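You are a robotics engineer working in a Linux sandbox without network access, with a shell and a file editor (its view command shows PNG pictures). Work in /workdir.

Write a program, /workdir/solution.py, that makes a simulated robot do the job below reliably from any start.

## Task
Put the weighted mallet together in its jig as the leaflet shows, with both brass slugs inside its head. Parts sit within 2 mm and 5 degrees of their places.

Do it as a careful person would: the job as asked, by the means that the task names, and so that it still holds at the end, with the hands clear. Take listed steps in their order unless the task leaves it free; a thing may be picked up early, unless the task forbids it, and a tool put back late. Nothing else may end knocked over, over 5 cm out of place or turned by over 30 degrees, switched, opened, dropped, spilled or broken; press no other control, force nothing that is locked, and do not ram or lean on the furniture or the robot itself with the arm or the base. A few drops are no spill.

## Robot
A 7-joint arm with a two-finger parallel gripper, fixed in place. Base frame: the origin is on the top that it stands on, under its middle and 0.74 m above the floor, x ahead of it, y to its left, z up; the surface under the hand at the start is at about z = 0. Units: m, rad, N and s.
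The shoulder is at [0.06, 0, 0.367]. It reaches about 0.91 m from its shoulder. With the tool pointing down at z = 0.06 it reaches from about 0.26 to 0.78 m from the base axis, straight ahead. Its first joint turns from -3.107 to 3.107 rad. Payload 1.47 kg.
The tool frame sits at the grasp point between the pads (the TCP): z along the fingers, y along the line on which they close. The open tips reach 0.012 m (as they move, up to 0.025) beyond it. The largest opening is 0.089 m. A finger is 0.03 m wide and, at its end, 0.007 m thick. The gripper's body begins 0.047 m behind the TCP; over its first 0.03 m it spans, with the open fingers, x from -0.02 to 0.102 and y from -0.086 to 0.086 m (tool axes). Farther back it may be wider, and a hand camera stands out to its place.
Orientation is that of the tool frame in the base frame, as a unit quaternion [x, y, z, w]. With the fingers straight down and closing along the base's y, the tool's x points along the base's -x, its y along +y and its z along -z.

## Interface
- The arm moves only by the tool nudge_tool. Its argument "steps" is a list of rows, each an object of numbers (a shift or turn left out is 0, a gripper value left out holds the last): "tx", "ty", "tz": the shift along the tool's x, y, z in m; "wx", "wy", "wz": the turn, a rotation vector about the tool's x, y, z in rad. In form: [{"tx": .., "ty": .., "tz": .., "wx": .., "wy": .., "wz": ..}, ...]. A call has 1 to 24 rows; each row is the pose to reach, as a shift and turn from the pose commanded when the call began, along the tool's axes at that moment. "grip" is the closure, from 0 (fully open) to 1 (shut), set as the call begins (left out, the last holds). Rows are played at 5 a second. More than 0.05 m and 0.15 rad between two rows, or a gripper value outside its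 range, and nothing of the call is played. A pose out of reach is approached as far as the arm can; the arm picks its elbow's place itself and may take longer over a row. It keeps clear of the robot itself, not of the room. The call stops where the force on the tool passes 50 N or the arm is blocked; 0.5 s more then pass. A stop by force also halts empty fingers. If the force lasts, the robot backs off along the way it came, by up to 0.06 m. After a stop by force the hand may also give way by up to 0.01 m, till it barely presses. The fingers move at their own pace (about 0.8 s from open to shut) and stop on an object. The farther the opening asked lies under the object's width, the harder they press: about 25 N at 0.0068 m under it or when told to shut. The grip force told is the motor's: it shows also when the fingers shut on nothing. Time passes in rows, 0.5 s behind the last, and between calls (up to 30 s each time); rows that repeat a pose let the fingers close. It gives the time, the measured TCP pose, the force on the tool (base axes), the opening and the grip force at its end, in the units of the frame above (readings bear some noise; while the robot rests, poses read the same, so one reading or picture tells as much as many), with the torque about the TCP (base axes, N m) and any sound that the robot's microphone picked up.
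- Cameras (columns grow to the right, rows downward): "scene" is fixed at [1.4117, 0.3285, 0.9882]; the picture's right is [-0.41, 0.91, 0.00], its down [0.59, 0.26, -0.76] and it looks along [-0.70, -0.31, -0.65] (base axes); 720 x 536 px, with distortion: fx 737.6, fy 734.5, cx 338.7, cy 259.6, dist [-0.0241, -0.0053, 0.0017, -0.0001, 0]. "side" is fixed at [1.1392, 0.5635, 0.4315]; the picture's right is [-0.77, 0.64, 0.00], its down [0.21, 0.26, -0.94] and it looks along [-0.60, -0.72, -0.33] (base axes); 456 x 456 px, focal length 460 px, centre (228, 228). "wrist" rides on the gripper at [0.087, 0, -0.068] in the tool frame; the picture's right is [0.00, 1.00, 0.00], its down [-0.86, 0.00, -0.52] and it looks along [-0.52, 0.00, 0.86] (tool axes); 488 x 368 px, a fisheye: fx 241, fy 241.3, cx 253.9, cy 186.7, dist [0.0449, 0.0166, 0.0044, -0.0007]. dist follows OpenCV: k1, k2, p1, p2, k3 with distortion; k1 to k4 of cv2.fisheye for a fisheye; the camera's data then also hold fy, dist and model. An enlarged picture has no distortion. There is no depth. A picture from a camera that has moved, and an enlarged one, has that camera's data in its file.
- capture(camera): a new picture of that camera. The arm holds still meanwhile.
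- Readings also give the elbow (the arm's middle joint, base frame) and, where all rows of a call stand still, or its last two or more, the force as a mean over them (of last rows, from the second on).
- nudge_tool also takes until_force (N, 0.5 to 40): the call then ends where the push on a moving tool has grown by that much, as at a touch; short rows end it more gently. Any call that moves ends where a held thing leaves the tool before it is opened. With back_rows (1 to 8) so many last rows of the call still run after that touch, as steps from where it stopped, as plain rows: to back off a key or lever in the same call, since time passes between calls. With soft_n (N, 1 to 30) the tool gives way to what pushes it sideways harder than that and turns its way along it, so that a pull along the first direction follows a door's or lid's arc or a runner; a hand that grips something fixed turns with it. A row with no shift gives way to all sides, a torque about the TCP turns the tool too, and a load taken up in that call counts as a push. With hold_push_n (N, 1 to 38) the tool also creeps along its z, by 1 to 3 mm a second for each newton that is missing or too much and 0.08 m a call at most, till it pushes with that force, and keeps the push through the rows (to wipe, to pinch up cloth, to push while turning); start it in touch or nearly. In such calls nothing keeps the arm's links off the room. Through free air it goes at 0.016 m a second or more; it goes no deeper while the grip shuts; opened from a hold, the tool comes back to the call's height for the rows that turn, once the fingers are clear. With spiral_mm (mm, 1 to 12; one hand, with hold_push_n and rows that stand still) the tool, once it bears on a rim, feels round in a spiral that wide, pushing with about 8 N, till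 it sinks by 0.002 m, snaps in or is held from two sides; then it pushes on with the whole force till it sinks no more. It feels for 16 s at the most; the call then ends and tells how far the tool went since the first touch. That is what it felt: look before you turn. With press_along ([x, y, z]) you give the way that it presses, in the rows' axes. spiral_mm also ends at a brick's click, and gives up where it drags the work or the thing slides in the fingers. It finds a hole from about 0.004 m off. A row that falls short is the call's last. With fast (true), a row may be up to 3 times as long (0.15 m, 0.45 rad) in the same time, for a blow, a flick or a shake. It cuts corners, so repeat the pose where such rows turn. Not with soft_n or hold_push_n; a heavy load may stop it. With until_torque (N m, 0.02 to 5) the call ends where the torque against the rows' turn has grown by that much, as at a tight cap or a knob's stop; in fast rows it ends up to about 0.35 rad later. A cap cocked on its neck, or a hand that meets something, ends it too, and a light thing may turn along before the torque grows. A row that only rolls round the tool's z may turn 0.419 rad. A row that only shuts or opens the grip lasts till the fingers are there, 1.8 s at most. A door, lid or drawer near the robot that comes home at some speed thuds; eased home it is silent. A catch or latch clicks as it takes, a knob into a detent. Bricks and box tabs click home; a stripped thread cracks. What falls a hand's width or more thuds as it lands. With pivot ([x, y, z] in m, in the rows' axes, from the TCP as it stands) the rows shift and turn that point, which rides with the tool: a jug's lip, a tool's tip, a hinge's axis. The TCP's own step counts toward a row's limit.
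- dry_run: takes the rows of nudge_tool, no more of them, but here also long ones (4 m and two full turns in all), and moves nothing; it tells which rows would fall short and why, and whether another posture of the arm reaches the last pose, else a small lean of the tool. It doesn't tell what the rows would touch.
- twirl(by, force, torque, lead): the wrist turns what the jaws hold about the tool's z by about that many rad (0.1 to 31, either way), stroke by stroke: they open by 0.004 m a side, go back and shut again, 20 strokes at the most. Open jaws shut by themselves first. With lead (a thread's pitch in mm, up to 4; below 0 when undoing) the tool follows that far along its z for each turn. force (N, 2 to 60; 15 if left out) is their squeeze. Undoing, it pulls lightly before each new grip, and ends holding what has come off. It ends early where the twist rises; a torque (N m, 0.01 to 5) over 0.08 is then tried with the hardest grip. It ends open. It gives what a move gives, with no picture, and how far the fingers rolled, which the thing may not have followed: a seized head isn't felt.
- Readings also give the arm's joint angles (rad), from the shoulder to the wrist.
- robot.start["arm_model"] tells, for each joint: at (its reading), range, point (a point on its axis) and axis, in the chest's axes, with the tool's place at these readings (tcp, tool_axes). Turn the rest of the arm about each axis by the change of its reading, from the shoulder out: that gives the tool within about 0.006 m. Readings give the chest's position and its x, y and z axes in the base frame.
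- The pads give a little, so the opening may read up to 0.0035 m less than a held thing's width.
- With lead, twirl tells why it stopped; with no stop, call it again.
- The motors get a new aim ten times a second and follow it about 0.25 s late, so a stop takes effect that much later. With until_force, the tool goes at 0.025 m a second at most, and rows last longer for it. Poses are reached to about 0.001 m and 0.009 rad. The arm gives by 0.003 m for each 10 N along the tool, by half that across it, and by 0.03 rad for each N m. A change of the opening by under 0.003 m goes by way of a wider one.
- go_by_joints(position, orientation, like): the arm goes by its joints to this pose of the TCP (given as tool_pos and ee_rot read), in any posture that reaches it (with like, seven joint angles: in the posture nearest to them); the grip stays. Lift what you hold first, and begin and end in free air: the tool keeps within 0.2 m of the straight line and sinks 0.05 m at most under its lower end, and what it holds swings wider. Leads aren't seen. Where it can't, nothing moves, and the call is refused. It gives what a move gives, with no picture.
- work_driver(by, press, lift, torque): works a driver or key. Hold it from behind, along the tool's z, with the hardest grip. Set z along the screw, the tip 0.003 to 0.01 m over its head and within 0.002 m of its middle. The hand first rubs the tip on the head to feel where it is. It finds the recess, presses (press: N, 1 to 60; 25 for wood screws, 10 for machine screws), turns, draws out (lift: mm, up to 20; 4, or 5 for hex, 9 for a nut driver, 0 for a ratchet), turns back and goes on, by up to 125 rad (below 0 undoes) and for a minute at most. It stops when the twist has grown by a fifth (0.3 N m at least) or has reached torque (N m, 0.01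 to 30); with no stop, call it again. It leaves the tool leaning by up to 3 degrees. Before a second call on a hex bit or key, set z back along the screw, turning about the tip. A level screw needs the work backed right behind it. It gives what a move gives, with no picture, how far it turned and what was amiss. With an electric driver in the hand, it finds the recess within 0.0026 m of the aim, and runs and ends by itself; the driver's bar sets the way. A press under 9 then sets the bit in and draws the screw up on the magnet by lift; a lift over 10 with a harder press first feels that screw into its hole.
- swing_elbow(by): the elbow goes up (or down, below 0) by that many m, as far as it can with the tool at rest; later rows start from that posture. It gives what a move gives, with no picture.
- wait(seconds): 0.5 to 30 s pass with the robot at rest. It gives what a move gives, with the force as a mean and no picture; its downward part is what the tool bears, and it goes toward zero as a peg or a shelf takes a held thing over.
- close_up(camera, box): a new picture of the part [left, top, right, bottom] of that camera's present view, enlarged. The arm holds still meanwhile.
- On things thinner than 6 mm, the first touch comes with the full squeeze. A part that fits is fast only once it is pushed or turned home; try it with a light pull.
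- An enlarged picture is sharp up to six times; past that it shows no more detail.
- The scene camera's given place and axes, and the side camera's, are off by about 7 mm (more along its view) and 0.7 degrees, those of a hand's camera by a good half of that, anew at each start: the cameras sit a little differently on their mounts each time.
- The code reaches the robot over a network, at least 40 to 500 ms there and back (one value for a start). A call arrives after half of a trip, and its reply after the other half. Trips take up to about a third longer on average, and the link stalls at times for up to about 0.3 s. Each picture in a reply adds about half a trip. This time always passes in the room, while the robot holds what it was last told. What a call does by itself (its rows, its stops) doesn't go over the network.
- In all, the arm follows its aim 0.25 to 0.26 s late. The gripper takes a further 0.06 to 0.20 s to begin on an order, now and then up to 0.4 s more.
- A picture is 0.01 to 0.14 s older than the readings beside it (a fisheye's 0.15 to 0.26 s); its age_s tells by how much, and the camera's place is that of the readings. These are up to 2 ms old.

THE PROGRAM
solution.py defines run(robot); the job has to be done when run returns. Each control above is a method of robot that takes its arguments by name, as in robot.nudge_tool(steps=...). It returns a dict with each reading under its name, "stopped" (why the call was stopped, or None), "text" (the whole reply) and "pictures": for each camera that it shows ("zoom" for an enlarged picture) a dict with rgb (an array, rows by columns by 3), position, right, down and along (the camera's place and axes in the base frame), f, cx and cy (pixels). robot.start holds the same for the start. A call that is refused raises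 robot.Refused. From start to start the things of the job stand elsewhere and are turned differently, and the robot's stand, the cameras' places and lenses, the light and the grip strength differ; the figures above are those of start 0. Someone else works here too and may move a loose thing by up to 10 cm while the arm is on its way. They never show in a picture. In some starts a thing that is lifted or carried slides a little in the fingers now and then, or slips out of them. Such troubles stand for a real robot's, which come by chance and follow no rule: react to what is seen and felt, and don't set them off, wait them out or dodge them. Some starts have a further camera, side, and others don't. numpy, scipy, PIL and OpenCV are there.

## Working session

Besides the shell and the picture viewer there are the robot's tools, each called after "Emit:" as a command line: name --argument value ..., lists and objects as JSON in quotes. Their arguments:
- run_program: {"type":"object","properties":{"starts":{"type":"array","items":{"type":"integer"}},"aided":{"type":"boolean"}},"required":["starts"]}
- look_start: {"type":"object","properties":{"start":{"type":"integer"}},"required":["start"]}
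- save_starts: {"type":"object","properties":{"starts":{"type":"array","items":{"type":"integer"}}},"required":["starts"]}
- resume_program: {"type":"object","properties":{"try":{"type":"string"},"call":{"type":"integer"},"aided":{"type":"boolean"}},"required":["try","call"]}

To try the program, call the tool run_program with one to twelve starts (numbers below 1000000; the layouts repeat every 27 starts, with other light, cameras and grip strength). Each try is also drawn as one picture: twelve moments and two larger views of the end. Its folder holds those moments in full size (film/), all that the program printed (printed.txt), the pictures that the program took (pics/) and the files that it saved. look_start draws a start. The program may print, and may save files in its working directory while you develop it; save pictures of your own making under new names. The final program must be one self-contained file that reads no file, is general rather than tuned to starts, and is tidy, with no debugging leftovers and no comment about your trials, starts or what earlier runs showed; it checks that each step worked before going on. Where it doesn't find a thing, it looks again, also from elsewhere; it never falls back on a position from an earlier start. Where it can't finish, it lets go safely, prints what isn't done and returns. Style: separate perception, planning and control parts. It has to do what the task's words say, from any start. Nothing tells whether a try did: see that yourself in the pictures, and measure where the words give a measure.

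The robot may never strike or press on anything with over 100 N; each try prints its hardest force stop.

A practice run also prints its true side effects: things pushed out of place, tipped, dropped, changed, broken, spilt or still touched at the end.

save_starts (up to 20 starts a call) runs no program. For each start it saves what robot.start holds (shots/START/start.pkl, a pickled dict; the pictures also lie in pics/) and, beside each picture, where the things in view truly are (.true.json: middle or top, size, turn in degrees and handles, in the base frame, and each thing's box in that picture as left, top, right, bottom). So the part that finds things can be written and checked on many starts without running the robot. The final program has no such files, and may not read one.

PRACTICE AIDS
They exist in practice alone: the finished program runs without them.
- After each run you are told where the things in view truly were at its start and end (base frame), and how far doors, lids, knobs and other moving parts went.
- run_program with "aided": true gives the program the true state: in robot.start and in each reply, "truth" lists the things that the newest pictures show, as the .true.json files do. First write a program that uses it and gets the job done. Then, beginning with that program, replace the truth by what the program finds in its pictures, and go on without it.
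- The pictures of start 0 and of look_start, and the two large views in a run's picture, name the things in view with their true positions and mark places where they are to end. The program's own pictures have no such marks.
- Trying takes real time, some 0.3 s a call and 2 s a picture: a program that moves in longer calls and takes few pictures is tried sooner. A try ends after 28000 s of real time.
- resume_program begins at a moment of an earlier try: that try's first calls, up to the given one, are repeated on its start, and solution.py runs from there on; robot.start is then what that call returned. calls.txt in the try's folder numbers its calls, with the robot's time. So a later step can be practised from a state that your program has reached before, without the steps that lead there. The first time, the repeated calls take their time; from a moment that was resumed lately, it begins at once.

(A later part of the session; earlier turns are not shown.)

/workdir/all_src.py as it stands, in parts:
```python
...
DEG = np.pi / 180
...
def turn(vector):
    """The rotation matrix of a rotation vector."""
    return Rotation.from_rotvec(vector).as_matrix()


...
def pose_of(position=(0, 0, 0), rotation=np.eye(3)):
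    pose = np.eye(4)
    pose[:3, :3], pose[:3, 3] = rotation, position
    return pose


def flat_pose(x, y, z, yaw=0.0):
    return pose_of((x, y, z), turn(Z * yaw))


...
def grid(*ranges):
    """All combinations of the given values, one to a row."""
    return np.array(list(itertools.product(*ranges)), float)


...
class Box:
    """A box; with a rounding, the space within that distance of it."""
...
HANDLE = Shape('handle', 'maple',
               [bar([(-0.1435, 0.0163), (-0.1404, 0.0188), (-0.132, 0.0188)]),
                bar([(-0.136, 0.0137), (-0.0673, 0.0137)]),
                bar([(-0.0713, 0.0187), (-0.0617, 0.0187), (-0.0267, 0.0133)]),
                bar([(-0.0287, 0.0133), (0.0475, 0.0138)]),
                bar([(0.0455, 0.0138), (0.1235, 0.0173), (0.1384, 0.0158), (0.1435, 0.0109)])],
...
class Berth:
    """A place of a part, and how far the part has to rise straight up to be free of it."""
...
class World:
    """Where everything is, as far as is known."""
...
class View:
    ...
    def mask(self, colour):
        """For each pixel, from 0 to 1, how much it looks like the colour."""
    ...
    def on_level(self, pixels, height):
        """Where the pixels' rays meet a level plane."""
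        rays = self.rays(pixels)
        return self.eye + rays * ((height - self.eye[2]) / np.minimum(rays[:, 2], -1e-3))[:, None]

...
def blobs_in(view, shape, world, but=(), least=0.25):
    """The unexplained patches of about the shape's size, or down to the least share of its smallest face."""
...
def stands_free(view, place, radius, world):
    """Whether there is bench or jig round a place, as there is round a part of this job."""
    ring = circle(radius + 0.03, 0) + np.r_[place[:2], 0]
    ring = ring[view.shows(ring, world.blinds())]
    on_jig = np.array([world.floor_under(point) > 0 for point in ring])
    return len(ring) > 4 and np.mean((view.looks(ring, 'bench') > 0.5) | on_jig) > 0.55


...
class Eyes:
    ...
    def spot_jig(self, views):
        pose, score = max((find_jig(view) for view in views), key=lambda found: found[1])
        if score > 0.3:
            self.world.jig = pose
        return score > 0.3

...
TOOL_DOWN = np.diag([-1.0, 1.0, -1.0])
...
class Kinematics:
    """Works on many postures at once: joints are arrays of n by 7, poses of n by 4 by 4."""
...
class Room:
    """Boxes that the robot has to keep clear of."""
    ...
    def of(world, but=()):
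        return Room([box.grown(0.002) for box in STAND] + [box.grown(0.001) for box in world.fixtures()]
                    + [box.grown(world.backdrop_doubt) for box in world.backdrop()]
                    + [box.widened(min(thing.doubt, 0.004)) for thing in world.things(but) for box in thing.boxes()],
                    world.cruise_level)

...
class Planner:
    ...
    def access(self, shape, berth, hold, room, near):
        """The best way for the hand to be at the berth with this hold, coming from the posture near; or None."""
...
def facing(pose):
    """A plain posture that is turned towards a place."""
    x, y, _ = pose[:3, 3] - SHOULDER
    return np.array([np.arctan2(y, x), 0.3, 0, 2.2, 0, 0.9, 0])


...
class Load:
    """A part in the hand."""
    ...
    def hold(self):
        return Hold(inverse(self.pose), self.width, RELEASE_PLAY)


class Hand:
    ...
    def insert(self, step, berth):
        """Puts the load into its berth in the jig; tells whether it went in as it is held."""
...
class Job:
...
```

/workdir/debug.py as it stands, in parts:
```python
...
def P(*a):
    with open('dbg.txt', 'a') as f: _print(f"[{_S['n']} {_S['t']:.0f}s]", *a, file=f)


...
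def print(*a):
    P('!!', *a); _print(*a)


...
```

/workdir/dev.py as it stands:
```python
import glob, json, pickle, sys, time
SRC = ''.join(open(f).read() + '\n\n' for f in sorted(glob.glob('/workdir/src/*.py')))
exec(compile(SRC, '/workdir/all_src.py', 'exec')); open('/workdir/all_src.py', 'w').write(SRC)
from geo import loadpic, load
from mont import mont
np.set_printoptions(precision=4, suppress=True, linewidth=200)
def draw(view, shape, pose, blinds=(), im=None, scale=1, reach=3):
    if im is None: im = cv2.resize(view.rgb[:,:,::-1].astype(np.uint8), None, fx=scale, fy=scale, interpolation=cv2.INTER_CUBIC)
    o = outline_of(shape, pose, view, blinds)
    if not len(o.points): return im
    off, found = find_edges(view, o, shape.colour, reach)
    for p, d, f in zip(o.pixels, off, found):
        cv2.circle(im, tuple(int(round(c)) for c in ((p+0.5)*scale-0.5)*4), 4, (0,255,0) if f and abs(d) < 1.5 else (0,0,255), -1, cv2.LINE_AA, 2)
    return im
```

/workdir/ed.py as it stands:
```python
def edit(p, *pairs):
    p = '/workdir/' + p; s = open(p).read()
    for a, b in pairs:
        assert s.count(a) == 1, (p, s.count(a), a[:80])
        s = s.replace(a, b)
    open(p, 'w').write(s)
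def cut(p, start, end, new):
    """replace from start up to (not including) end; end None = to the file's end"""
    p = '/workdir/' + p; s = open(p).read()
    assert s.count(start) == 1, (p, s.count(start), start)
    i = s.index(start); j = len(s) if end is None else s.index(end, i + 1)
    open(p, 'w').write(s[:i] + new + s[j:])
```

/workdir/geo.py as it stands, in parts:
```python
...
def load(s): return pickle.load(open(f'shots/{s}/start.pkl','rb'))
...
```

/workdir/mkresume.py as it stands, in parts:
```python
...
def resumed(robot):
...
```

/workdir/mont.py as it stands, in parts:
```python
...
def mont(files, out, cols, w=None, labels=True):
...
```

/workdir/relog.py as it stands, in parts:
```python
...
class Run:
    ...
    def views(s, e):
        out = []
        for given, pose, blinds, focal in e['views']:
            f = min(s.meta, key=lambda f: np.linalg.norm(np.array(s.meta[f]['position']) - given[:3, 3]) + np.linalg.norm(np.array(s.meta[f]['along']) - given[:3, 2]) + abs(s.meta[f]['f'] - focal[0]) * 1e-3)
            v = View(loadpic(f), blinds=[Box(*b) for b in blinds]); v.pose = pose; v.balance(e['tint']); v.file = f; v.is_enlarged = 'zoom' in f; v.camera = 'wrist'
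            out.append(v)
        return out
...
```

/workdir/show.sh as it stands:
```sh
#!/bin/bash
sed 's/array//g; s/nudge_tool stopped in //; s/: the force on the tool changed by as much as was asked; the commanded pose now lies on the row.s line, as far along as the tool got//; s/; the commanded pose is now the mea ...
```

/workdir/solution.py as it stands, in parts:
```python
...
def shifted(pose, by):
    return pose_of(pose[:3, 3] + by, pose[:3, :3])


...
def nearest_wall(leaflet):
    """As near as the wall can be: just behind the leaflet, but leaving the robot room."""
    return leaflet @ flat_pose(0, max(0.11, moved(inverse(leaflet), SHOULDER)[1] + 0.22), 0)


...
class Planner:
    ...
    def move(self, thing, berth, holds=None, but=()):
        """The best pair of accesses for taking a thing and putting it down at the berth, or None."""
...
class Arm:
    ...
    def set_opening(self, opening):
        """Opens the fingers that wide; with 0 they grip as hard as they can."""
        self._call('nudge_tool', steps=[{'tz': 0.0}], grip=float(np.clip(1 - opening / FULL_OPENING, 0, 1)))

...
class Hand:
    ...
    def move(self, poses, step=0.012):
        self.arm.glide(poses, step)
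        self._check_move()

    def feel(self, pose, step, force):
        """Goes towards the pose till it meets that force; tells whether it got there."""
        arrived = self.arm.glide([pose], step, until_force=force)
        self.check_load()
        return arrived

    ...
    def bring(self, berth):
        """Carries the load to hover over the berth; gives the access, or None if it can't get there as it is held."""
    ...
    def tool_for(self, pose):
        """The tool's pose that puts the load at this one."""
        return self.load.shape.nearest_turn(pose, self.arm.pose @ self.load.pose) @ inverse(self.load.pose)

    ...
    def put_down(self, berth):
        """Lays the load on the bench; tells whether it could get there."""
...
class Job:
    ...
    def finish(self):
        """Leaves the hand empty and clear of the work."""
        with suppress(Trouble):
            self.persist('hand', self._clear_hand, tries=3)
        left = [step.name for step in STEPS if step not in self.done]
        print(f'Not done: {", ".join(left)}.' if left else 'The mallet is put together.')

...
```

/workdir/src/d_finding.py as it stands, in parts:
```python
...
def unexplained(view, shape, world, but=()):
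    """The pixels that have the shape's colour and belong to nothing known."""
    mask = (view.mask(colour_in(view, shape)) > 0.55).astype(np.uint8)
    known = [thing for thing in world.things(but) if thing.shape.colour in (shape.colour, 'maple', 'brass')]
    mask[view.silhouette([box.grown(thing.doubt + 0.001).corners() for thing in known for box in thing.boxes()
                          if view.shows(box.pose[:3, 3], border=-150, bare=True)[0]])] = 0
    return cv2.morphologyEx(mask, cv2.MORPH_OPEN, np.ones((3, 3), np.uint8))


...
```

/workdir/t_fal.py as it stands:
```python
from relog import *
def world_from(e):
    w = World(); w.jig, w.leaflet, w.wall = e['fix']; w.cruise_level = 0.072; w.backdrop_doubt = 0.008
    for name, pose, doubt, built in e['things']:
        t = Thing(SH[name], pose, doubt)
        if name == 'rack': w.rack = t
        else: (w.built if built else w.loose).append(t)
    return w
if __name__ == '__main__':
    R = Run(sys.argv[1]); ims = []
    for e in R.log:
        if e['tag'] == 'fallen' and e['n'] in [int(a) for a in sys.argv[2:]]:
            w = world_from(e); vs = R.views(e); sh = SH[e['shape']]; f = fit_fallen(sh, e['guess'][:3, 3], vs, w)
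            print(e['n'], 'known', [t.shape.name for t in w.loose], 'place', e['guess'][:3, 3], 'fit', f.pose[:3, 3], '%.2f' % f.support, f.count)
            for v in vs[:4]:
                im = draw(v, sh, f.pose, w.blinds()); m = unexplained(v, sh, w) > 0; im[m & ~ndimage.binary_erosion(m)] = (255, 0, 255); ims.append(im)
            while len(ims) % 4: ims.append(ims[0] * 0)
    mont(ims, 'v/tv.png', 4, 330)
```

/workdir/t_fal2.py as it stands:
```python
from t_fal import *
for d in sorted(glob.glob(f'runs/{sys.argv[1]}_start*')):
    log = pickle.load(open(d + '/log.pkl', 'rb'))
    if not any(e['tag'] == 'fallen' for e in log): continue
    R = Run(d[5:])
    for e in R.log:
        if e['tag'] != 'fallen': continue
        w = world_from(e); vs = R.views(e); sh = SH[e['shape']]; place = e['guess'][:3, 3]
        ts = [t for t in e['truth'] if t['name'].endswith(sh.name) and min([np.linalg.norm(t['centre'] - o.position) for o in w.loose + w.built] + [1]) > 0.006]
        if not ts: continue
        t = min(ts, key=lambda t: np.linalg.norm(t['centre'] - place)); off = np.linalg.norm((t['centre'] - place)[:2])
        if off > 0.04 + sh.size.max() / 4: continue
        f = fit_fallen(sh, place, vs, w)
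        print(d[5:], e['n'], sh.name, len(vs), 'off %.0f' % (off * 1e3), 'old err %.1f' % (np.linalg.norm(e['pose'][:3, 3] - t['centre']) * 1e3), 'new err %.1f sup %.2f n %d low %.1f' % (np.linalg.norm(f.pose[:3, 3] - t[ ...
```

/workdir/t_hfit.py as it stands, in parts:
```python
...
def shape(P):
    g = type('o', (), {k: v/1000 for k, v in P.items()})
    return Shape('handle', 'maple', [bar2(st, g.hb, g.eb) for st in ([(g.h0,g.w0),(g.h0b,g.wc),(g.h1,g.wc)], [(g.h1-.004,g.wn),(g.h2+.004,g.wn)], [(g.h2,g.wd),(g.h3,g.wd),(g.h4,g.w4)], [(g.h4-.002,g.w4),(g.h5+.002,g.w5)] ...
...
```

```bash
cd /workdir && python3 /tmp/e3.py && for r in 028 019 018; do python3 t_fal2.py $r; done > /tmp/after.txt 2>&1; paste -d'|' <(cut -c1-200 /tmp/before.txt | sed 's/old err [0-9.]* //') <(sed 's/.*new err/err/' /tmp/after.txt)
```

```text
028_start36 76 handle 3 off 99 new err 179.5 sup 0.16 n 282 low 119.2|err 16.2 sup 0.57 n 290 low -6.6
028_start36 83 handle 4 off 99 new err 247.8 sup 0.07 n 151 low 109.2|err 1.4 sup 0.87 n 398 low -0.1
028_start36 208 handle 3 off 49 new err 49.4 sup 0.00 n 0 low 0.0|err 49.4 sup 0.00 n 0 low 0.0
028_start36 213 handle 4 off 49 new err 49.4 sup 0.00 n 0 low 0.0|err 49.4 sup 0.00 n 0 low 0.0
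028_start36 228 handle 3 off 6 new err 203.4 sup 0.18 n 66 low 174.3|err 240.9 sup 0.12 n 156 low -10.2
028_start36 232 handle 4 off 6 new err 219.1 sup 0.13 n 119 low 183.5|err 152.8 sup 0.18 n 269 low -0.3
028_start36 291 handle 3 off 83 new err 198.6 sup 0.19 n 198 low 14.3|err 249.1 sup 0.17 n 229 low 53.4
028_start36 295 handle 4 off 83 new err 242.9 sup 0.09 n 164 low 82.2|err 159.4 sup 0.04 n 285 low 24.8
028_start36 487 handle 3 off 100 new err 1.1 sup 0.89 n 325 low -0.0|err 2.7 sup 0.74 n 315 low -5.7
019_start14 187 core 3 off 2 new err 0.4 sup 0.99 n 724 low -0.0|err 0.4 sup 0.99 n 724 low -0.0
019_start14 241 core 3 off 1 new err 0.6 sup 0.96 n 709 low 0.0|err 0.6 sup 0.96 n 709 low 0.0
019_start14 384 handle 3 off 11 new err 5.5 sup 0.70 n 280 low 23.3|err 0.8 sup 0.95 n 293 low 28.2
019_start14 430 handle 3 off 9 new err 1.0 sup 0.86 n 281 low 28.8|err 1.0 sup 0.86 n 281 low 28.8
019_start14 499 handle 3 off 29 new err 0.9 sup 0.99 n 315 low 23.0|err 0.9 sup 0.98 n 316 low 22.9
019_start14 1043 handle 3 off 34 new err 1.2 sup 0.85 n 307 low 0.0|err 1.2 sup 0.85 n 307 low 0.0
019_start27 398 handle 3 off 8 new err 0.7 sup 0.98 n 314 low -0.0|err 0.7 sup 0.98 n 314 low -0.0
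019_start32 85 cheek 3 off 6 new err 0.7 sup 0.89 n 561 low 0.0|err 0.7 sup 0.90 n 561 low 0.0
019_start36 367 handle 3 off 34 new err 1.4 sup 0.99 n 377 low 28.0|err 1.4 sup 0.99 n 377 low 28.0
019_start36 432 handle 3 off 16 new err 1.5 sup 1.00 n 311 low -0.0|err 1.5 sup 1.00 n 311 low -0.0
019_start38 301 slug 3 off 9 new err 0.8 sup 0.76 n 182 low 12.0|err 0.8 sup 0.77 n 182 low 12.0
019_start41 220 core 3 off 1 new err 0.4 sup 0.97 n 717 low -0.0|err 0.4 sup 0.96 n 717 low -0.0
019_start46 192 dowel 3 off 23 new err 0.7 sup 0.96 n 231 low 28.4|err 0.7 sup 0.96 n 231 low 28.4
019_start46 289 core 3 off 4 new err 0.7 sup 0.87 n 654 low -0.0|err 0.7 sup 0.87 n 654 low -0.0
019_start46 359 slug 3 off 1 new err 0.8 sup 0.94 n 158 low 0.0|err 0.8 sup 0.94 n 158 low 0.0
018_start10 330 handle 3 off 27 new err 0.8 sup 0.98 n 312 low 27.9|err 0.8 sup 0.98 n 312 low 27.9
018_start16 105 dowel 3 off 36 new err 0.9 sup 0.95 n 149 low 5.4|err 0.9 sup 0.95 n 149 low 5.4
```

```bash
cd /workdir && python3 t_fal.py 028_start36 83 213 232
```

```text
83 known ['cheek'] place [0.2577 0.258  0.012 ] fit [0.2131 0.3466 0.0126] 0.87 398
213 known ['cheek'] place [0.1665 0.3652 0.012 ] fit [0.1665 0.3652 0.012 ] 0.00 0
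232 known ['cheek'] place [0.2107 0.3404 0.012 ] fit [0.1353 0.3962 0.1342] 0.18 269
```

View /workdir/v/tv.png

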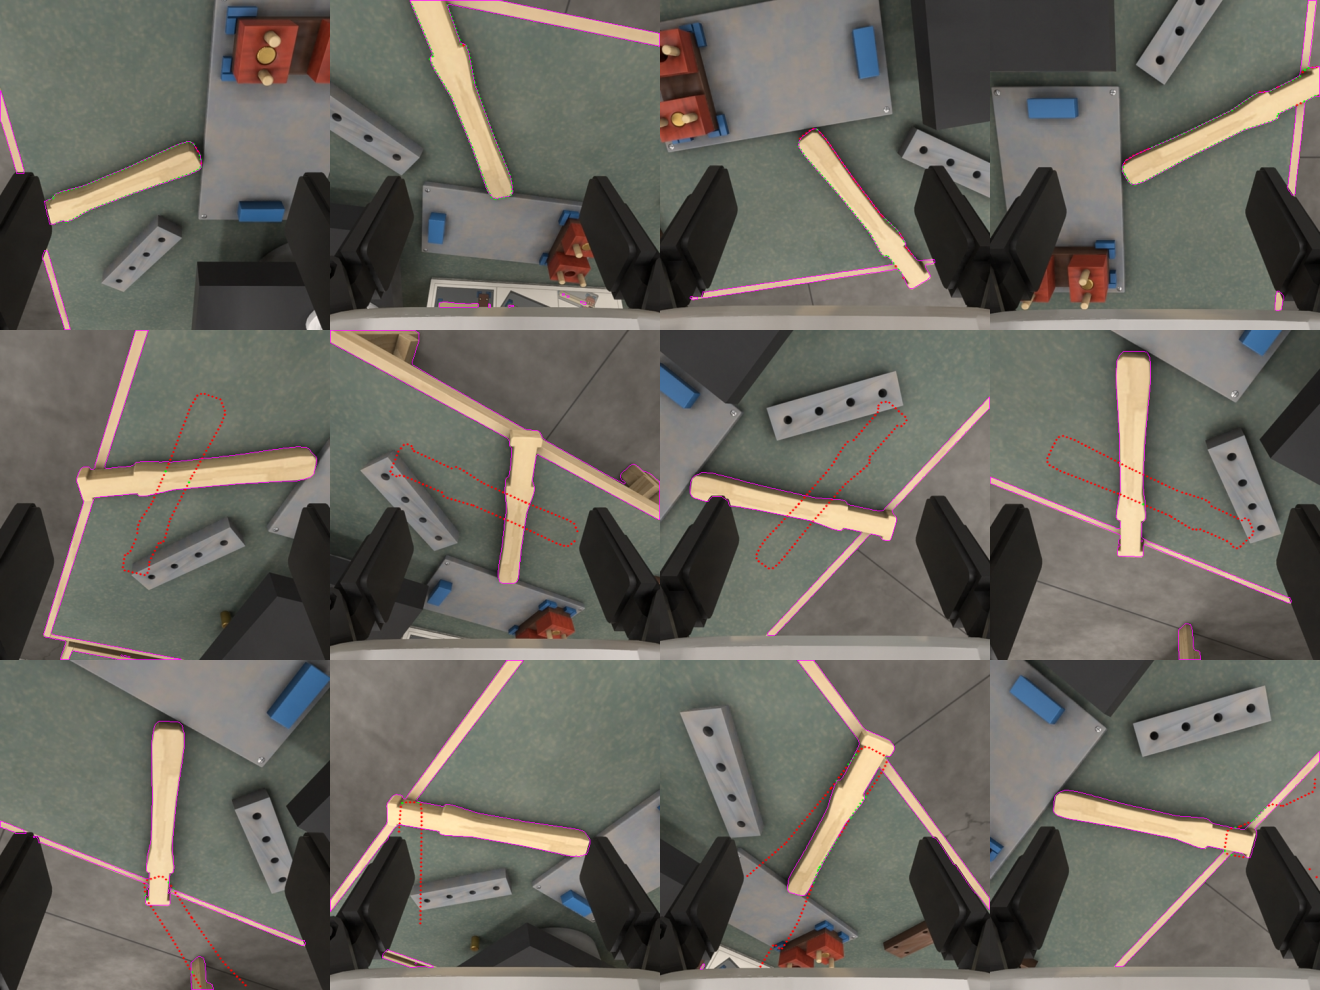

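```bash
cd /workdir && cat > /tmp/e4.py <<'E'
import sys; sys.path.insert(0, '/workdir')
from ed import *
edit('src/d_finding.py', ('''    return cv2.morphologyEx(mask, cv2.MORPH_OPEN, np.ones((3, 3), np.uint8))
''', '''    mask = cv2.morphologyEx(mask, cv2.MORPH_OPEN, np.ones((3, 3), np.uint8))
    return without_strips(view, mask, 0.013) if shape is HANDLE else mask


def without_strips(view, mask, width):
    """The mask without what is narrower than that, as the bench's wooden edge is."""
    pixels = grid(np.linspace(0, view.height, 16), np.linspace(0, view.width, 16))[:, ::-1]
    distances = np.linalg.norm(view.on_level(pixels, 0) - view.eye, axis=1).reshape(16, 16)
    radius = cv2.resize(width / 2 * view.focal[0] / distances, mask.shape[::-1])
    is_thin = cv2.distanceTransform(mask, cv2.DIST_L2, 3) <= radius
    return mask * (cv2.distanceTransform(is_thin.astype(np.uint8), cv2.DIST_L2, 3) < 1.5 * radius + 1)
'''))
E
python3 /tmp/e4.py; (python3 t_fal2.py 028 > /tmp/a1.txt &  python3 t_fal2.py 019 | grep handle; wait; cat /tmp/a1.txt) | cut -c1-120
```

```text
019_start14 384 handle 3 off 11 old err 5.5 new err 0.8 sup 0.97 n 293 low 28.1
019_start14 430 handle 3 off 9 old err 1.0 new err 1.0 sup 0.86 n 281 low 28.8
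019_start14 499 handle 3 off 29 old err 0.9 new err 0.9 sup 0.99 n 316 low 22.9
019_start14 1043 handle 3 off 34 old err 1.2 new err 1.2 sup 0.85 n 307 low 0.0
019_start27 398 handle 3 off 8 old err 0.7 new err 0.7 sup 0.98 n 314 low -0.0
019_start36 367 handle 3 off 34 old err 1.4 new err 1.4 sup 0.99 n 377 low 28.0
019_start36 432 handle 3 off 16 old err 1.5 new err 1.5 sup 1.00 n 311 low -0.0
028_start36 76 handle 3 off 99 old err 179.5 new err 1.3 sup 0.89 n 282 low 0.0
028_start36 83 handle 4 off 99 old err 247.8 new err 1.6 sup 0.93 n 394 low 0.1
028_start36 208 handle 3 off 49 old err 49.4 new err 43.7 sup 0.25 n 320 low -5.2
028_start36 213 handle 4 off 49 old err 49.4 new err 1.0 sup 0.95 n 443 low -0.5
028_start36 228 handle 3 off 6 old err 203.4 new err 0.9 sup 0.56 n 312 low -0.7
028_start36 232 handle 4 off 6 old err 219.1 new err 0.8 sup 0.92 n 415 low -0.0
028_start36 291 handle 3 off 83 old err 198.6 new err 12.7 sup 0.42 n 291 low -3.1
028_start36 295 handle 4 off 83 old err 242.9 new err 0.9 sup 0.55 n 395 low 0.0
028_start36 487 handle 3 off 100 old err 1.1 new err 1.1 sup 0.88 n 325 low -0.0
```

```bash
cd /workdir && cat > t_hs.py <<'E'
from relog import *
import all_src
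n = ok = 0
for s in range(20):
    st = load(s)
    class R: start = st
    J = Job(R); E, W = J.eyes, J.world; E.spot_jig(E.overviews)
    line = f'{s}:'
    for cam, v in E.first.items():
        f = glob.glob(f'shots/{s}/pics/*{cam}*.true.json')[0]
        ts = [t for t in json.load(open(f))['things'] if t['name'].endswith('handle')]
        bl = [b for b in blobs_in(v, HANDLE, W) if stands_free(v, HANDLE, b.place, W)]
        d = [np.linalg.norm(b.place[:2] - ts[0]['centre'][:2]) for b in bl] if ts else []
        line += f'  {cam} {"seen" if ts else "-"} n{len(bl)} ' + ('%.0f' % (min(d) * 1e3) if d else '')
    print(line)
E
python3 t_hs.py
```

```text
0:  scene seen n3 17  wrist seen n2 41  side seen n2 17
1:  scene seen n2 23  wrist seen n1 438  side seen n2 522
2:  scene seen n1 10  wrist seen n3 34  side seen n5 16
3:  scene seen n2 44  wrist seen n2 49  side seen n3 17
4:  scene seen n3 14  wrist seen n1 42  side seen n0 
5:  scene seen n1 24  wrist seen n2 35  side seen n2 677
6:  scene seen n3 28  wrist seen n2 34  side seen n0 
7:  scene seen n1 31  wrist seen n1 72  side seen n4 32
8:  scene seen n3 26  wrist seen n3 21  side seen n1 549
9:  scene seen n2 24  wrist seen n1 622  side seen n3 15
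10:  scene seen n1 4  wrist seen n3 40  side seen n9 25
11:  scene seen n5 368  wrist seen n2 16  side seen n5 335
12:  scene seen n1 29  wrist seen n2 32  side seen n2 17
13:  scene seen n3 13  wrist seen n3 105  side seen n3 21
14:  scene seen n1 24  wrist seen n2 32  side seen n6 66
15:  scene seen n3 16  wrist seen n1 16  side seen n2 18
16:  scene seen n5 5  wrist seen n2 32  side seen n0 
17:  scene seen n1 18  wrist seen n1 61  side seen n4 622
18:  scene seen n1 8  wrist seen n4 38  side seen n5 24
19:  scene seen n2 610  wrist seen n8 66  side seen n5 521
```

```bash
cd /workdir && cat > t_tip.py <<'E'
from t_plan import *
st = load(9); K = Kinematics(st)
W = World(); W.cruise_level = 0.072; W.jig = flat_pose(0.4206, 0.1255, 0, np.pi); P = Planner(K, W)
inh = pose_of((0, 0, 0.0245), TOOL_DOWN @ turn(Y * 10 * DEG)); L = Load(HANDLE, inh, 0.0276)
for z in (0.042, 0.05, 0.06):
  for roll in (69, -69, 66, -66):
    b = Berth(pose_of((0.34, 0.31, z), turn(Z * 0.1) @ turn(X * roll * DEG)))
    a = P.access(HANDLE, b, L.hold(), Room.of(W), facing(b.pose)); print(z, roll, a and (a.path[2][:3, 2], a.cost))
E
python3 t_tip.py
```

```text
0.042 69 None
0.042 -69 (array([ 0.2646, -0.8975, -0.3529]), np.float64(0.45018263520651913))
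0.042 66 None
0.042 -66 (array([ 0.2626, -0.8778, -0.4006]), np.float64(0.4291128715966309))
0.05 69 None
0.05 -69 (array([ 0.2646, -0.8975, -0.3529]), np.float64(0.44482295523964194))
0.05 66 (array([ 0.083 ,  0.9125, -0.4006]), np.float64(0.7289478746063766))
0.05 -66 (array([ 0.2626, -0.8778, -0.4006]), np.float64(0.42409147898539146))
0.06 69 (array([ 0.081 ,  0.9321, -0.3529]), np.float64(0.5957321563503737))
0.06 -69 (array([ 0.2646, -0.8975, -0.3529]), np.float64(0.43832651657616994))
0.06 66 (array([ 0.083 ,  0.9125, -0.4006]), np.float64(0.595951537332895))
0.06 -66 (array([ 0.2626, -0.8778, -0.4006]), np.float64(0.4181265945435939))
```

```bash
cd /workdir && cat > body.py <<'E'
def run(robot):
    robot.start['pictures']['scene'] = robot.capture(camera='scene')['pictures']['scene']
    job = resumed(robot); h, w = job.hand, job.world
    w.leaflet, w.backdrop_doubt = flat_pose(0.392, -0.146, 0, -176 * DEG), 0.01
    w.wall = nearest_wall(w.leaflet)
    h.move([shifted(h.arm.pose, Z * 0.06)])
    for z, roll in itertools.product((0.045, 0.05, 0.055, 0.06, 0.07), (-71, 71, -68)):
        if h.put_down(Berth(pose_of((0.34, 0.31, z), turn(Z * 0.1) @ turn(X * roll * DEG)))): break
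    print('dropped', h.load is None, z, roll)
    if h.load: return
    try: job.run()
    except Trouble as t: print('Stopped', t)
    job.finish()
E
python3 mkresume.py 019_start36 302 body.py && cat debug.py >> solution.py
```

```text
(no output)
```

Emit:
resume_program --try "019_start36" --call 302 --aided true

```text
start 36: the program ran to its end; ended at 677 s after 126 calls; force stops 0; side effects: none; picture: runs/029_start36/film.png
truly, at the start (base frame, m): mallet cheek middle [0.321, 0.306, 0.008], turned -117.0 degrees; mallet cheek middle [0.564, 0.294, 0.008], turned -170.0 degrees; mallet core middle [0.653, 0.132, 0.012], turned -178.0 degrees; brass slug middle [0.213, -0.001, 0.012], turned -75.0 degrees; mallet core middle [0.872, 0.105, 0.012], turned 65.0 degrees; brass slug middle [-0.101, 0.224, 0.012], turned -109.0 degrees; maple dowel middle [0.121, 0.266, 0.033], turned 146.0 degrees; maple dowel middle [0.086, 0.289, 0.033], turned 146.0 degrees; maple dowel middle [0.052, 0.313, 0.033], turned 146.0 degrees; maple dowel middle [0.017, 0.336, 0.033], turned 146.0 degrees; mallet handle middle [0.655, 0.025, 0.012], turned 177.0 degrees; dowel rack middle [0.069, 0.301, 0.011], turned 146.0 degrees
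truly, at the end (base frame, m): mallet cheek middle [0.42, 0.125, 0.02], turned 180.0 degrees; mallet cheek middle [0.419, 0.125, 0.06], turned 180.0 degrees; mallet core middle [0.42, 0.164, 0.04], turned 180.0 degrees; mallet core middle [0.42, 0.087, 0.04], turned 0.0 degrees; brass slug middle [-0.056, 0.174, 0.012], turned -108.0 degrees; maple dowel middle [0.439, 0.164, 0.04], turned 146.0 degrees; maple dowel middle [0.402, 0.164, 0.04], turned 124.0 degrees; maple dowel middle [0.439, 0.087, 0.04], turned 123.0 degrees; maple dowel middle [0.402, 0.087, 0.04], turned 56.0 degrees; mallet handle middle [0.319, 0.126, 0.04], turned 180.0 degrees; mallet leaflet middle [0.392, -0.146, 0.133], turned -176.0 degrees
dropped True 0.045 -68
The mallet is put together.
```

```bash
cd /workdir && ./show.sh 029_start36 160 | grep -v -E 'sight|suspects wrist handle $' | head -70
```

```text
7 485s held sup 0.89 n 219 -1.3 1.1 -0.1 7.6 e -0.6 1.1 -0.4
10 490s release at 80.5 -184.8 43.1 F 0.3 0.3 -1.4
12 494s !! dropped True 0.045 -68
13 497s backdrop True sup 0.46 n 140 leaflet 24.9 273. 3 e None wall 0.383 3 cpu 3.9
19 507s scan wrist cpu 1.0 +handle0.336 0.305LYING e-3.6 15.3 33. +cheek0.566 0.294 e 2.2 -0.2 -0. 
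34 535s backdrop True sup 0.99 n 318 leaflet 27.7 271.4 4 e -0.5 0.5 0. wall 0.445 0 cpu 5.5
47 557s scan wrist cpu 0.9 -handle
51 564s scan wrist cpu 1.7 +handle0.341 0.291 e0.8 1.1 0. 
51 564s suspects wrist handle 0.781 0.445 0.731 0.445
57 576s measure True sup 0.99 n 254 e 0.6 1.1 0. 
63 588s take handle True tilt 10 w 27.6 cost 1.0 
68 594s held sup 0.95 n 238 1.8 -0.6 -0.6 1.1 e 1.8 0.6 0.3
72 596s held sup 0.94 n 233 0.7 0. -0.1 0.1 e 2.5 0.8 0.4
74 602s stop row 14 F -0.5 -0.1 0.5
77 608s stop row 12 F 0.7 0.2 0.2
80 614s stop row 13 F 0.2 -0.5 0.1
83 620s stop row 13 F -1.0 -0.3 1.4
88 626s held sup 0.98 n 210 -1.8 0.3 0.9 9.5 e 0.2 -0. -0.3
90 630s release at 101.4 -0.4 39.7 F 1.7 -3.3 5.5
94 634s seated handle True sup 1.00 n 253 0.9 0.8 -0.1 -0.1 0.5 -2.8
99 640s measure True sup 0.98 n 425 e 1.1 0.2 -0. 
105 653s take cheek True tilt 0 w 56.2 cost 0.3 
109 656s held sup 0.89 n 418 -0.1 0.5 -0. 2.2 e 0. 1. -0.2
113 659s held sup 0.96 n 414 -0.1 -0.1 -0.1 -0.3 e 0.8 1.1 -0.1
117 664s held sup 0.74 n 315 -0.4 0.3 0.3 1.2 e 0.6 0.4 -0. 
118 666s release at -0. 0.1 60.2 F 1.1 0.7 2.5
122 670s seated cheek True sup 0.80 n 361 -0.6 0.1 -0. 2.8 -2.4 -2.4
126 677s !! The mallet is put together.
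126 677s end real 230 cpu 33
```

```bash
cd /workdir && cat > body.py <<'E'
def run(robot):
    robot.start['pictures']['scene'] = robot.capture(camera='scene')['pictures']['scene']
    job = resumed(robot); h, w = job.hand, job.world
    w.leaflet, w.backdrop_doubt = flat_pose(0.392, -0.146, 0, -176 * DEG), 0.01
    w.wall = nearest_wall(w.leaflet)
    h.move([shifted(h.arm.pose, Z * 0.06)])
    b = Berth(pose_of((0.34, 0.31, 0.045), turn(Z * 0.1) @ turn(X * -68 * DEG)))
    place = h.bring(b)
    h.move([h.tool_for(pose_of((0.34, 0.31, 0.06), turn(Z * 0.1) @ turn(X * -84 * DEG)))])
    h.feel(shifted(h.arm.pose, -Z * 0.04), 0.002, 2)
    print('at', h.arm.pose[2, 3])
    h.arm.set_opening(0.045); h.load = None
    h.move([h.arm.pose @ pose_of(-Z * 0.04) ], 0.01) if False else h.move([shifted(h.arm.pose @ pose_of(-Z * 0.04), Z * 0.002)], 0.01)
    h.move([shifted(h.arm.pose, Z * 0.15)])
    try: job.run()
    except Trouble as t: print('Stopped', t)
    job.finish()
E
python3 mkresume.py 019_start36 302 body.py && cat debug.py >> solution.py
```

```text
(no output)
```

Emit:
resume_program --try "019_start36" --call 302 --aided true

```text
start 36: the program ran to its end; ended at 1020 s after 299 calls; force stops 0; side effects: none; picture: runs/030_start36/film.png
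truly, at the start (base frame, m): mallet cheek middle [0.321, 0.306, 0.008], turned -117.0 degrees; mallet cheek middle [0.564, 0.294, 0.008], turned -170.0 degrees; mallet core middle [0.653, 0.132, 0.012], turned -178.0 degrees; brass slug middle [0.213, -0.001, 0.012], turned -75.0 degrees; mallet core middle [0.872, 0.105, 0.012], turned 65.0 degrees; brass slug middle [-0.101, 0.224, 0.012], turned -109.0 degrees; maple dowel middle [0.121, 0.266, 0.033], turned 146.0 degrees; maple dowel middle [0.086, 0.289, 0.033], turned 146.0 degrees; maple dowel middle [0.052, 0.313, 0.033], turned 146.0 degrees; maple dowel middle [0.017, 0.336, 0.033], turned 146.0 degrees; mallet handle middle [0.655, 0.025, 0.012], turned 177.0 degrees; dowel rack middle [0.069, 0.301, 0.011], turned 146.0 degrees
truly, at the end (base frame, m): mallet cheek middle [0.42, 0.125, 0.02], turned 180.0 degrees; mallet cheek middle [0.42, 0.125, 0.06], turned -180.0 degrees; mallet core middle [0.42, 0.164, 0.04], turned 180.0 degrees; mallet core middle [0.42, 0.086, 0.04], turned 0.0 degrees; brass slug middle [-0.056, 0.174, 0.012], turned -108.0 degrees; maple dowel middle [0.439, 0.164, 0.04], turned 146.0 degrees; maple dowel middle [0.402, 0.164, 0.04], turned 124.0 degrees; maple dowel middle [0.439, 0.087, 0.04], turned 123.0 degrees; maple dowel middle [0.402, 0.087, 0.04], turned 56.0 degrees; mallet handle middle [0.319, 0.126, 0.04], turned -180.0 degrees; mallet leaflet middle [0.392, -0.146, 0.133], turned -176.0 degrees
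truly, parts that move: brown mailer left inner wall turns from 90 (shut) to 0 (open) degrees: 0 at the start, 0 to 0 on the way, 0 at the end
at 0.0592
handle: the handle does not go in as it is held
The mallet is put together.
```

```bash
cd /workdir && ./show.sh 030_start36 160 | grep -v -E 'sight|suspects wrist handle $' | head -70
```

```text
7 485s held sup 0.88 n 221 -1.5 1.3 -0.2 7.1 e -0.6 0.9 0.2
10 490s stop row 4 F 0.3 -0.4 -1.2
10 490s !! at 0.0592
10 490s release at 81.1 -184. 56.6 F 0.3 -0.4 -1.2
14 499s backdrop True sup 0.46 n 140 leaflet 24.9 273. 3 e None wall 0.383 3 cpu 4.0
15 505s SOUND heard thud
21 509s scan wrist cpu 1.0 +cheek0.566 0.294 e 2.3 -0.4 -0. 
26 516s scan wrist cpu 1.7 +handle0.298 0.323 e -8. -19. -6.
36 535s backdrop True sup 0.86 n 365 leaflet 27.8 269.8 4 e -0.7 1.7 0. wall 0.468 1 cpu 5.4
53 565s measure False sup 0.43 n 248 e 2.9 42.9 -6. 
53 565s take handle False tilt 10 w 40.7 cost 0.3 
57 572s scan wrist cpu 0.2 -handle
61 577s suspects wrist handle -0.213 0.384
75 596s fallen handle False sup 0.48 n 292 jig 660.8 -200.8 11.8 tilt 81 e -545.5 -13.8 -6.2 true tilt 3 cpu 7.4
79 609s fallen handle False sup 0.46 n 399 jig 666. -195.2 5.3 tilt 62 e -550.8 -19.4 -12.7 true tilt 3 cpu 8.7
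80 609s suspects scene handle 
85 624s suspects wrist handle 0.313 0.453 -0.221 0.249
98 647s fallen handle False sup 0.21 n 188 jig 195.6 -286.2 136.9 tilt 20 e -80.2 70.2 118.9 true tilt 3 cpu 7.0
102 659s fallen handle False sup 0.21 n 212 jig 206.4 -299.1 153.3 tilt 17 e -90.9 83.1 135.3 true tilt 3 cpu 9.3
112 697s suspects wrist handle 0.287 0.423
125 718s fallen handle False sup 0.46 n 290 jig 119.7 -214.4 8.8 tilt 17 e -4.5 -1.9 -9.2 true tilt 3 cpu 6.3
129 729s fallen handle True sup 0.66 n 423 jig 114.4 -226.7 17.4 tilt 3 e 0.9 10.4 -0.6 true tilt 3 cpu 6.4
134 746s scan wrist cpu 0.3 +handle0.307 0.352 e 0.9 10.4 -0.6
135 746s measure True sup 0.96 n 251 e 0.2 0.6 -0.6
141 758s take handle True tilt 8 w 27.6 cost 0.6 
146 764s held sup 0.96 n 236 1.7 -0.5 -0.8 6.2 e 1.5 1. 0.7
150 766s held sup 0.94 n 240 0.2 -0.3 -0.1 -0.3 e 1.8 0.5 0.4
152 772s stop row 13 F 0.0 0.1 -1.0
155 778s stop row 12 F 0.3 0.0 0.2
158 784s stop row 13 F -1.5 -0.4 -1.0
161 789s stop row 11 F 0.0 -0.8 -0.4
164 795s stop row 12 F -0.1 -0.4 0.5
167 800s stop row 11 F 0.2 0.3 -1.4
170 806s stop row 13 F 0.0 0.1 0.5
173 812s stop row 12 F 0.2 -0.1 -0.4
176 818s stop row 14 F -0.1 -0.3 0.2
179 824s stop row 12 F -0.5 -0.6 1.2
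182 829s stop row 12 F 0.7 0.3 -0.2
185 835s stop row 12 F 0.3 0.4 0.7
188 836s held sup 0.96 n 242 -1. -0.2 -2. 113.8 e 1.5 0.8 0.1
190 870s stop row 16 F 0.4 0.5 -1.9
190 870s release at 101.5 -0.7 55.2 F 0.4 0.5 -1.9
192 873s !! handle: the handle does not go in as it is held
198 878s seated handle False sup 0.98 n 234 1.7 1. -0.1 -0.2 -0.6 -3.2
203 884s seated handle False sup 0.98 n 194 1.9 0.9 0. -0.2 -0.6 -4. 
209 893s seated handle False sup 0.98 n 199 1.5 0.8 -0.2 0.4 -0.2 -3.1
212 897s suspects wrist handle 0.289 0.103 0.165 0.457 -0.22 0.232 0.467 0.094
225 914s fallen handle True sup 0.98 n 348 jig 99.6 -0.8 40.1 tilt 1 e 1. 0.5 0.1 true tilt 0 cpu 6.5
230 929s scan wrist cpu 0.1 +handle0.321 0.126 e1. 0.5 0.1
231 929s measure True sup 0.99 n 251 e 0.9 0.5 0.1
237 939s take handle True tilt 10 w 27.7 cost 0.3 
241 941s held sup 0.95 n 230 0.4 -0.6 -0.4 0. e 1.4 1. 0. 
245 944s held sup 0.96 n 233 0.1 -0. 0.2 -0.7 e 1.6 0.6 0.3
247 949s stop row 13 F -0.3 0.1 2.5
250 955s stop row 12 F 0.8 -0.3 -0.8
253 961s stop row 13 F 1.2 -0.6 0.5
258 968s held sup 0.94 n 220 -1.1 0.4 0.4 7.4 e 0.5 0.9 -0.2
263 974s release at 101.6 -0.1 39.7 F 0.8 0.4 0.7
267 977s seated handle True sup 0.98 n 256 0.2 0.7 -0.1 -0.1 0.5 0.3
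272 984s measure True sup 1.00 n 427 e 1.3 -0. -0. 
278 996s take cheek True tilt 0 w 56.1 cost 0.3 
282 1000s held sup 0.89 n 409 -0.1 0.6 0.4 2.3 e 0.3 -0.2 -0.1
286 1002s held sup 0.95 n 413 0. -0.3 0.5 -0.4 e 0.4 -0.3 -0.1
290 1008s held sup 0.76 n 372 -0.5 0.4 -0.5 -0. e 0.2 -0.1 -0.1
291 1010s release at 0.1 0.5 60.1 F 0.7 0.4 0.4
295 1013s seated cheek True sup 0.82 n 350 0.2 -0.1 0.1 4.7 -1.4 6.2
299 1019s !! The mallet is put together.
299 1019s end real 585 cpu 150
```

```bash
cd /workdir && cat > t_hb.py <<'E'
import pickle, glob, numpy as np
np.set_printoptions(precision=1, suppress=True, linewidth=200)
for d in sorted(glob.glob('runs/01[789]_start*') + glob.glob('runs/02[789]_start*') + glob.glob('runs/03*_start*')):
    try: log = pickle.load(open(d + '/log.pkl', 'rb'))
    except Exception: continue
    line, k = '', 9
    for e in log:
        if e['shape'] != 'handle' or e['tag'] not in ('measure', 'held', 'seated'): continue
        ts = [np.array(t['centre']) for t in e['truth'] if t['name'].endswith('handle')]
        if not ts: continue
        ax = e['pose'][:3, 0]; f = lambda p: ax @ (p[:3, 3] - ts[0]) * 1e3
        if e['tag'] == 'measure': line += f' | m {f(e["pose"]):.1f}'; k = 0
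        elif e['tag'] == 'held' and k < 2:
            if k == 0: line += f' cam{"neck" if e["tool"][:3, 0] @ ax < 0 else "tail"} t{np.degrees(np.arcsin(e["tool"][:3, 2] @ ax)):.0f} prior {f(e["guess"]):.1f} fits'
            line += f' {f(e["pose"]):.1f}'; k += 1
        elif e['tag'] == 'seated' and k < 9: line += f' seated {f(e["pose"]):.1f}'; k = 9
    print(d[5:], line[:190])
E
python3 t_hb.py
```

```text
017_start10  | m -1.4 camneck t20 prior -1.2 fits -0.0 -0.0 seated 1.0
017_start12  | m -1.0 camtail t49 prior -0.4 fits 0.2 -0.2 seated -0.7
017_start13  | m -1.0 camneck t20 prior -0.8 fits -0.7 -0.4 seated -0.4 | m 0.3 camneck t20 prior 0.1 fits -0.4 -0.5 seated 0.6
017_start14 
017_start15  | m -0.9 camneck t10 prior -1.1 fits 0.2 0.5 seated 1.4
017_start16  | m -1.5 camtail t-20 prior -0.8 fits 0.3 0.6 seated -0.3
017_start17  | m 0.9 camneck t0 prior 0.5 fits -1.4 -1.3 seated -0.1
017_start18  | m -0.0 camneck t-0 prior -0.3 fits -1.0 -0.3 seated -0.6
017_start19  | m 0.7 | m 0.5 camneck t0 prior 0.6 fits -0.2 -0.5 seated 1.2
017_start2  | m 0.9 camneck t0 prior 0.4 fits -1.1 -1.4 seated -0.6
017_start6  | m 0.1 | m 0.5 camneck t0 prior 0.3 fits -0.9 -0.3 seated 0.3
017_start8 
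018_start10  | m -1.4 camneck t20 prior -0.0 fits 0.5 0.1 seated 1.0 | m 0.8 camneck t0 prior 1.6 fits -0.3 -0.4 seated 0.5
018_start13  | m -0.7 camneck t20 prior -0.5 fits -0.6 -0.9 seated -0.1
018_start14 
018_start16  | m -1.6 camtail t-20 prior -1.6 fits -0.7 1.0 seated -0.2
019_start14  | m -0.4 camneck t20 prior -0.3 fits 0.3 -0.2 seated -1.6 | m 9.3 seated 0.4 | m 0.8 seated 1.4 | m 0.6 camneck t19 prior 1.1 fits -0.1 | m -1.3 camtail t1 prior -1.1 fits -0.4 -0.7 | m -1.
019_start27  | m 0.1 camneck t-39 prior 0.5 fits 0.5 1.4 seated 3.4 | m 0.1 camneck t-0 prior 1.0 fits -0.4 -0.4 seated 0.6
019_start28  | m -0.3 camneck t1 prior -1.0 fits -1.6 -1.5 seated -0.6
019_start30  | m -1.0 camneck t-1 prior -0.5 fits -1.2 -0.8 | m 0.4 camneck t0 prior 0.3 fits -0.4 -1.1 seated 1.1
019_start31  | m 0.3 camneck t0 prior 0.1 fits -0.7 -0.9 seated 0.1
019_start32  | m -0.1 camneck t1 prior -0.1 fits -0.7 -0.6 seated -0.5
019_start34  | m -0.5 camneck t0 prior -0.7 fits -1.4 -1.1 seated 0.1
019_start35  | m -0.3 camneck t-0 prior -1.1 fits -1.1 -0.9 seated 0.2
019_start36  | m -0.6 camneck t10 prior -1.2 fits -1.3 -1.3 seated 1.2 | m -1.0 | m -44.7 | m 24.1 camtail t-1 prior -17.1 fits -16.9 | m -2.5 camtail t1 prior -2.5 fits -2.8 | m -2.3 camtail t1 prior -
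019_start38  | m -0.7 camneck t-9 prior 0.1 fits -0.5 -1.7 seated -0.2
019_start41  | m -1.3 camneck t19 prior -2.1 fits -0.8 -1.1 seated 0.1
019_start46  | m -0.1 camneck t-0 prior -1.8 fits -1.7 -1.5 seated 0.2
027_start36  | m -1.1 camneck t10 prior -1.0 fits -1.6 -0.9 seated -0.5
028_start36  | m -0.6 camneck t10 prior -0.5 fits -1.4 -2.1 seated -0.3
029_start36  | m 0.7 camneck t10 prior 0.0 fits -1.8 -2.5 seated -0.9
030_start36  | m -49.5 | m 0.6 camneck t10 prior 0.3 fits -1.5 -1.8 seated -0.7 | m -0.9 camneck t10 prior -1.0 fits -1.4 -1.6 seated -0.2
```

```bash
cd /workdir && cat > t_hv.py <<'E'
from relog import *
R = Run(sys.argv[1]); ims = []
for e in R.log:
    if e['n'] in map(int, sys.argv[2:]) and e['shape'] == 'handle':
        vs = R.views(e); bl = [Box(*b) for b in e['world']]
        ims.append(draw(vs[0], HANDLE, e['pose'], bl, scale=1.4))
mont(ims, 'v/tv.png', 2, 683)
E
python3 t_hv.py 029_start36 72 88
```

```text
(no output)
```

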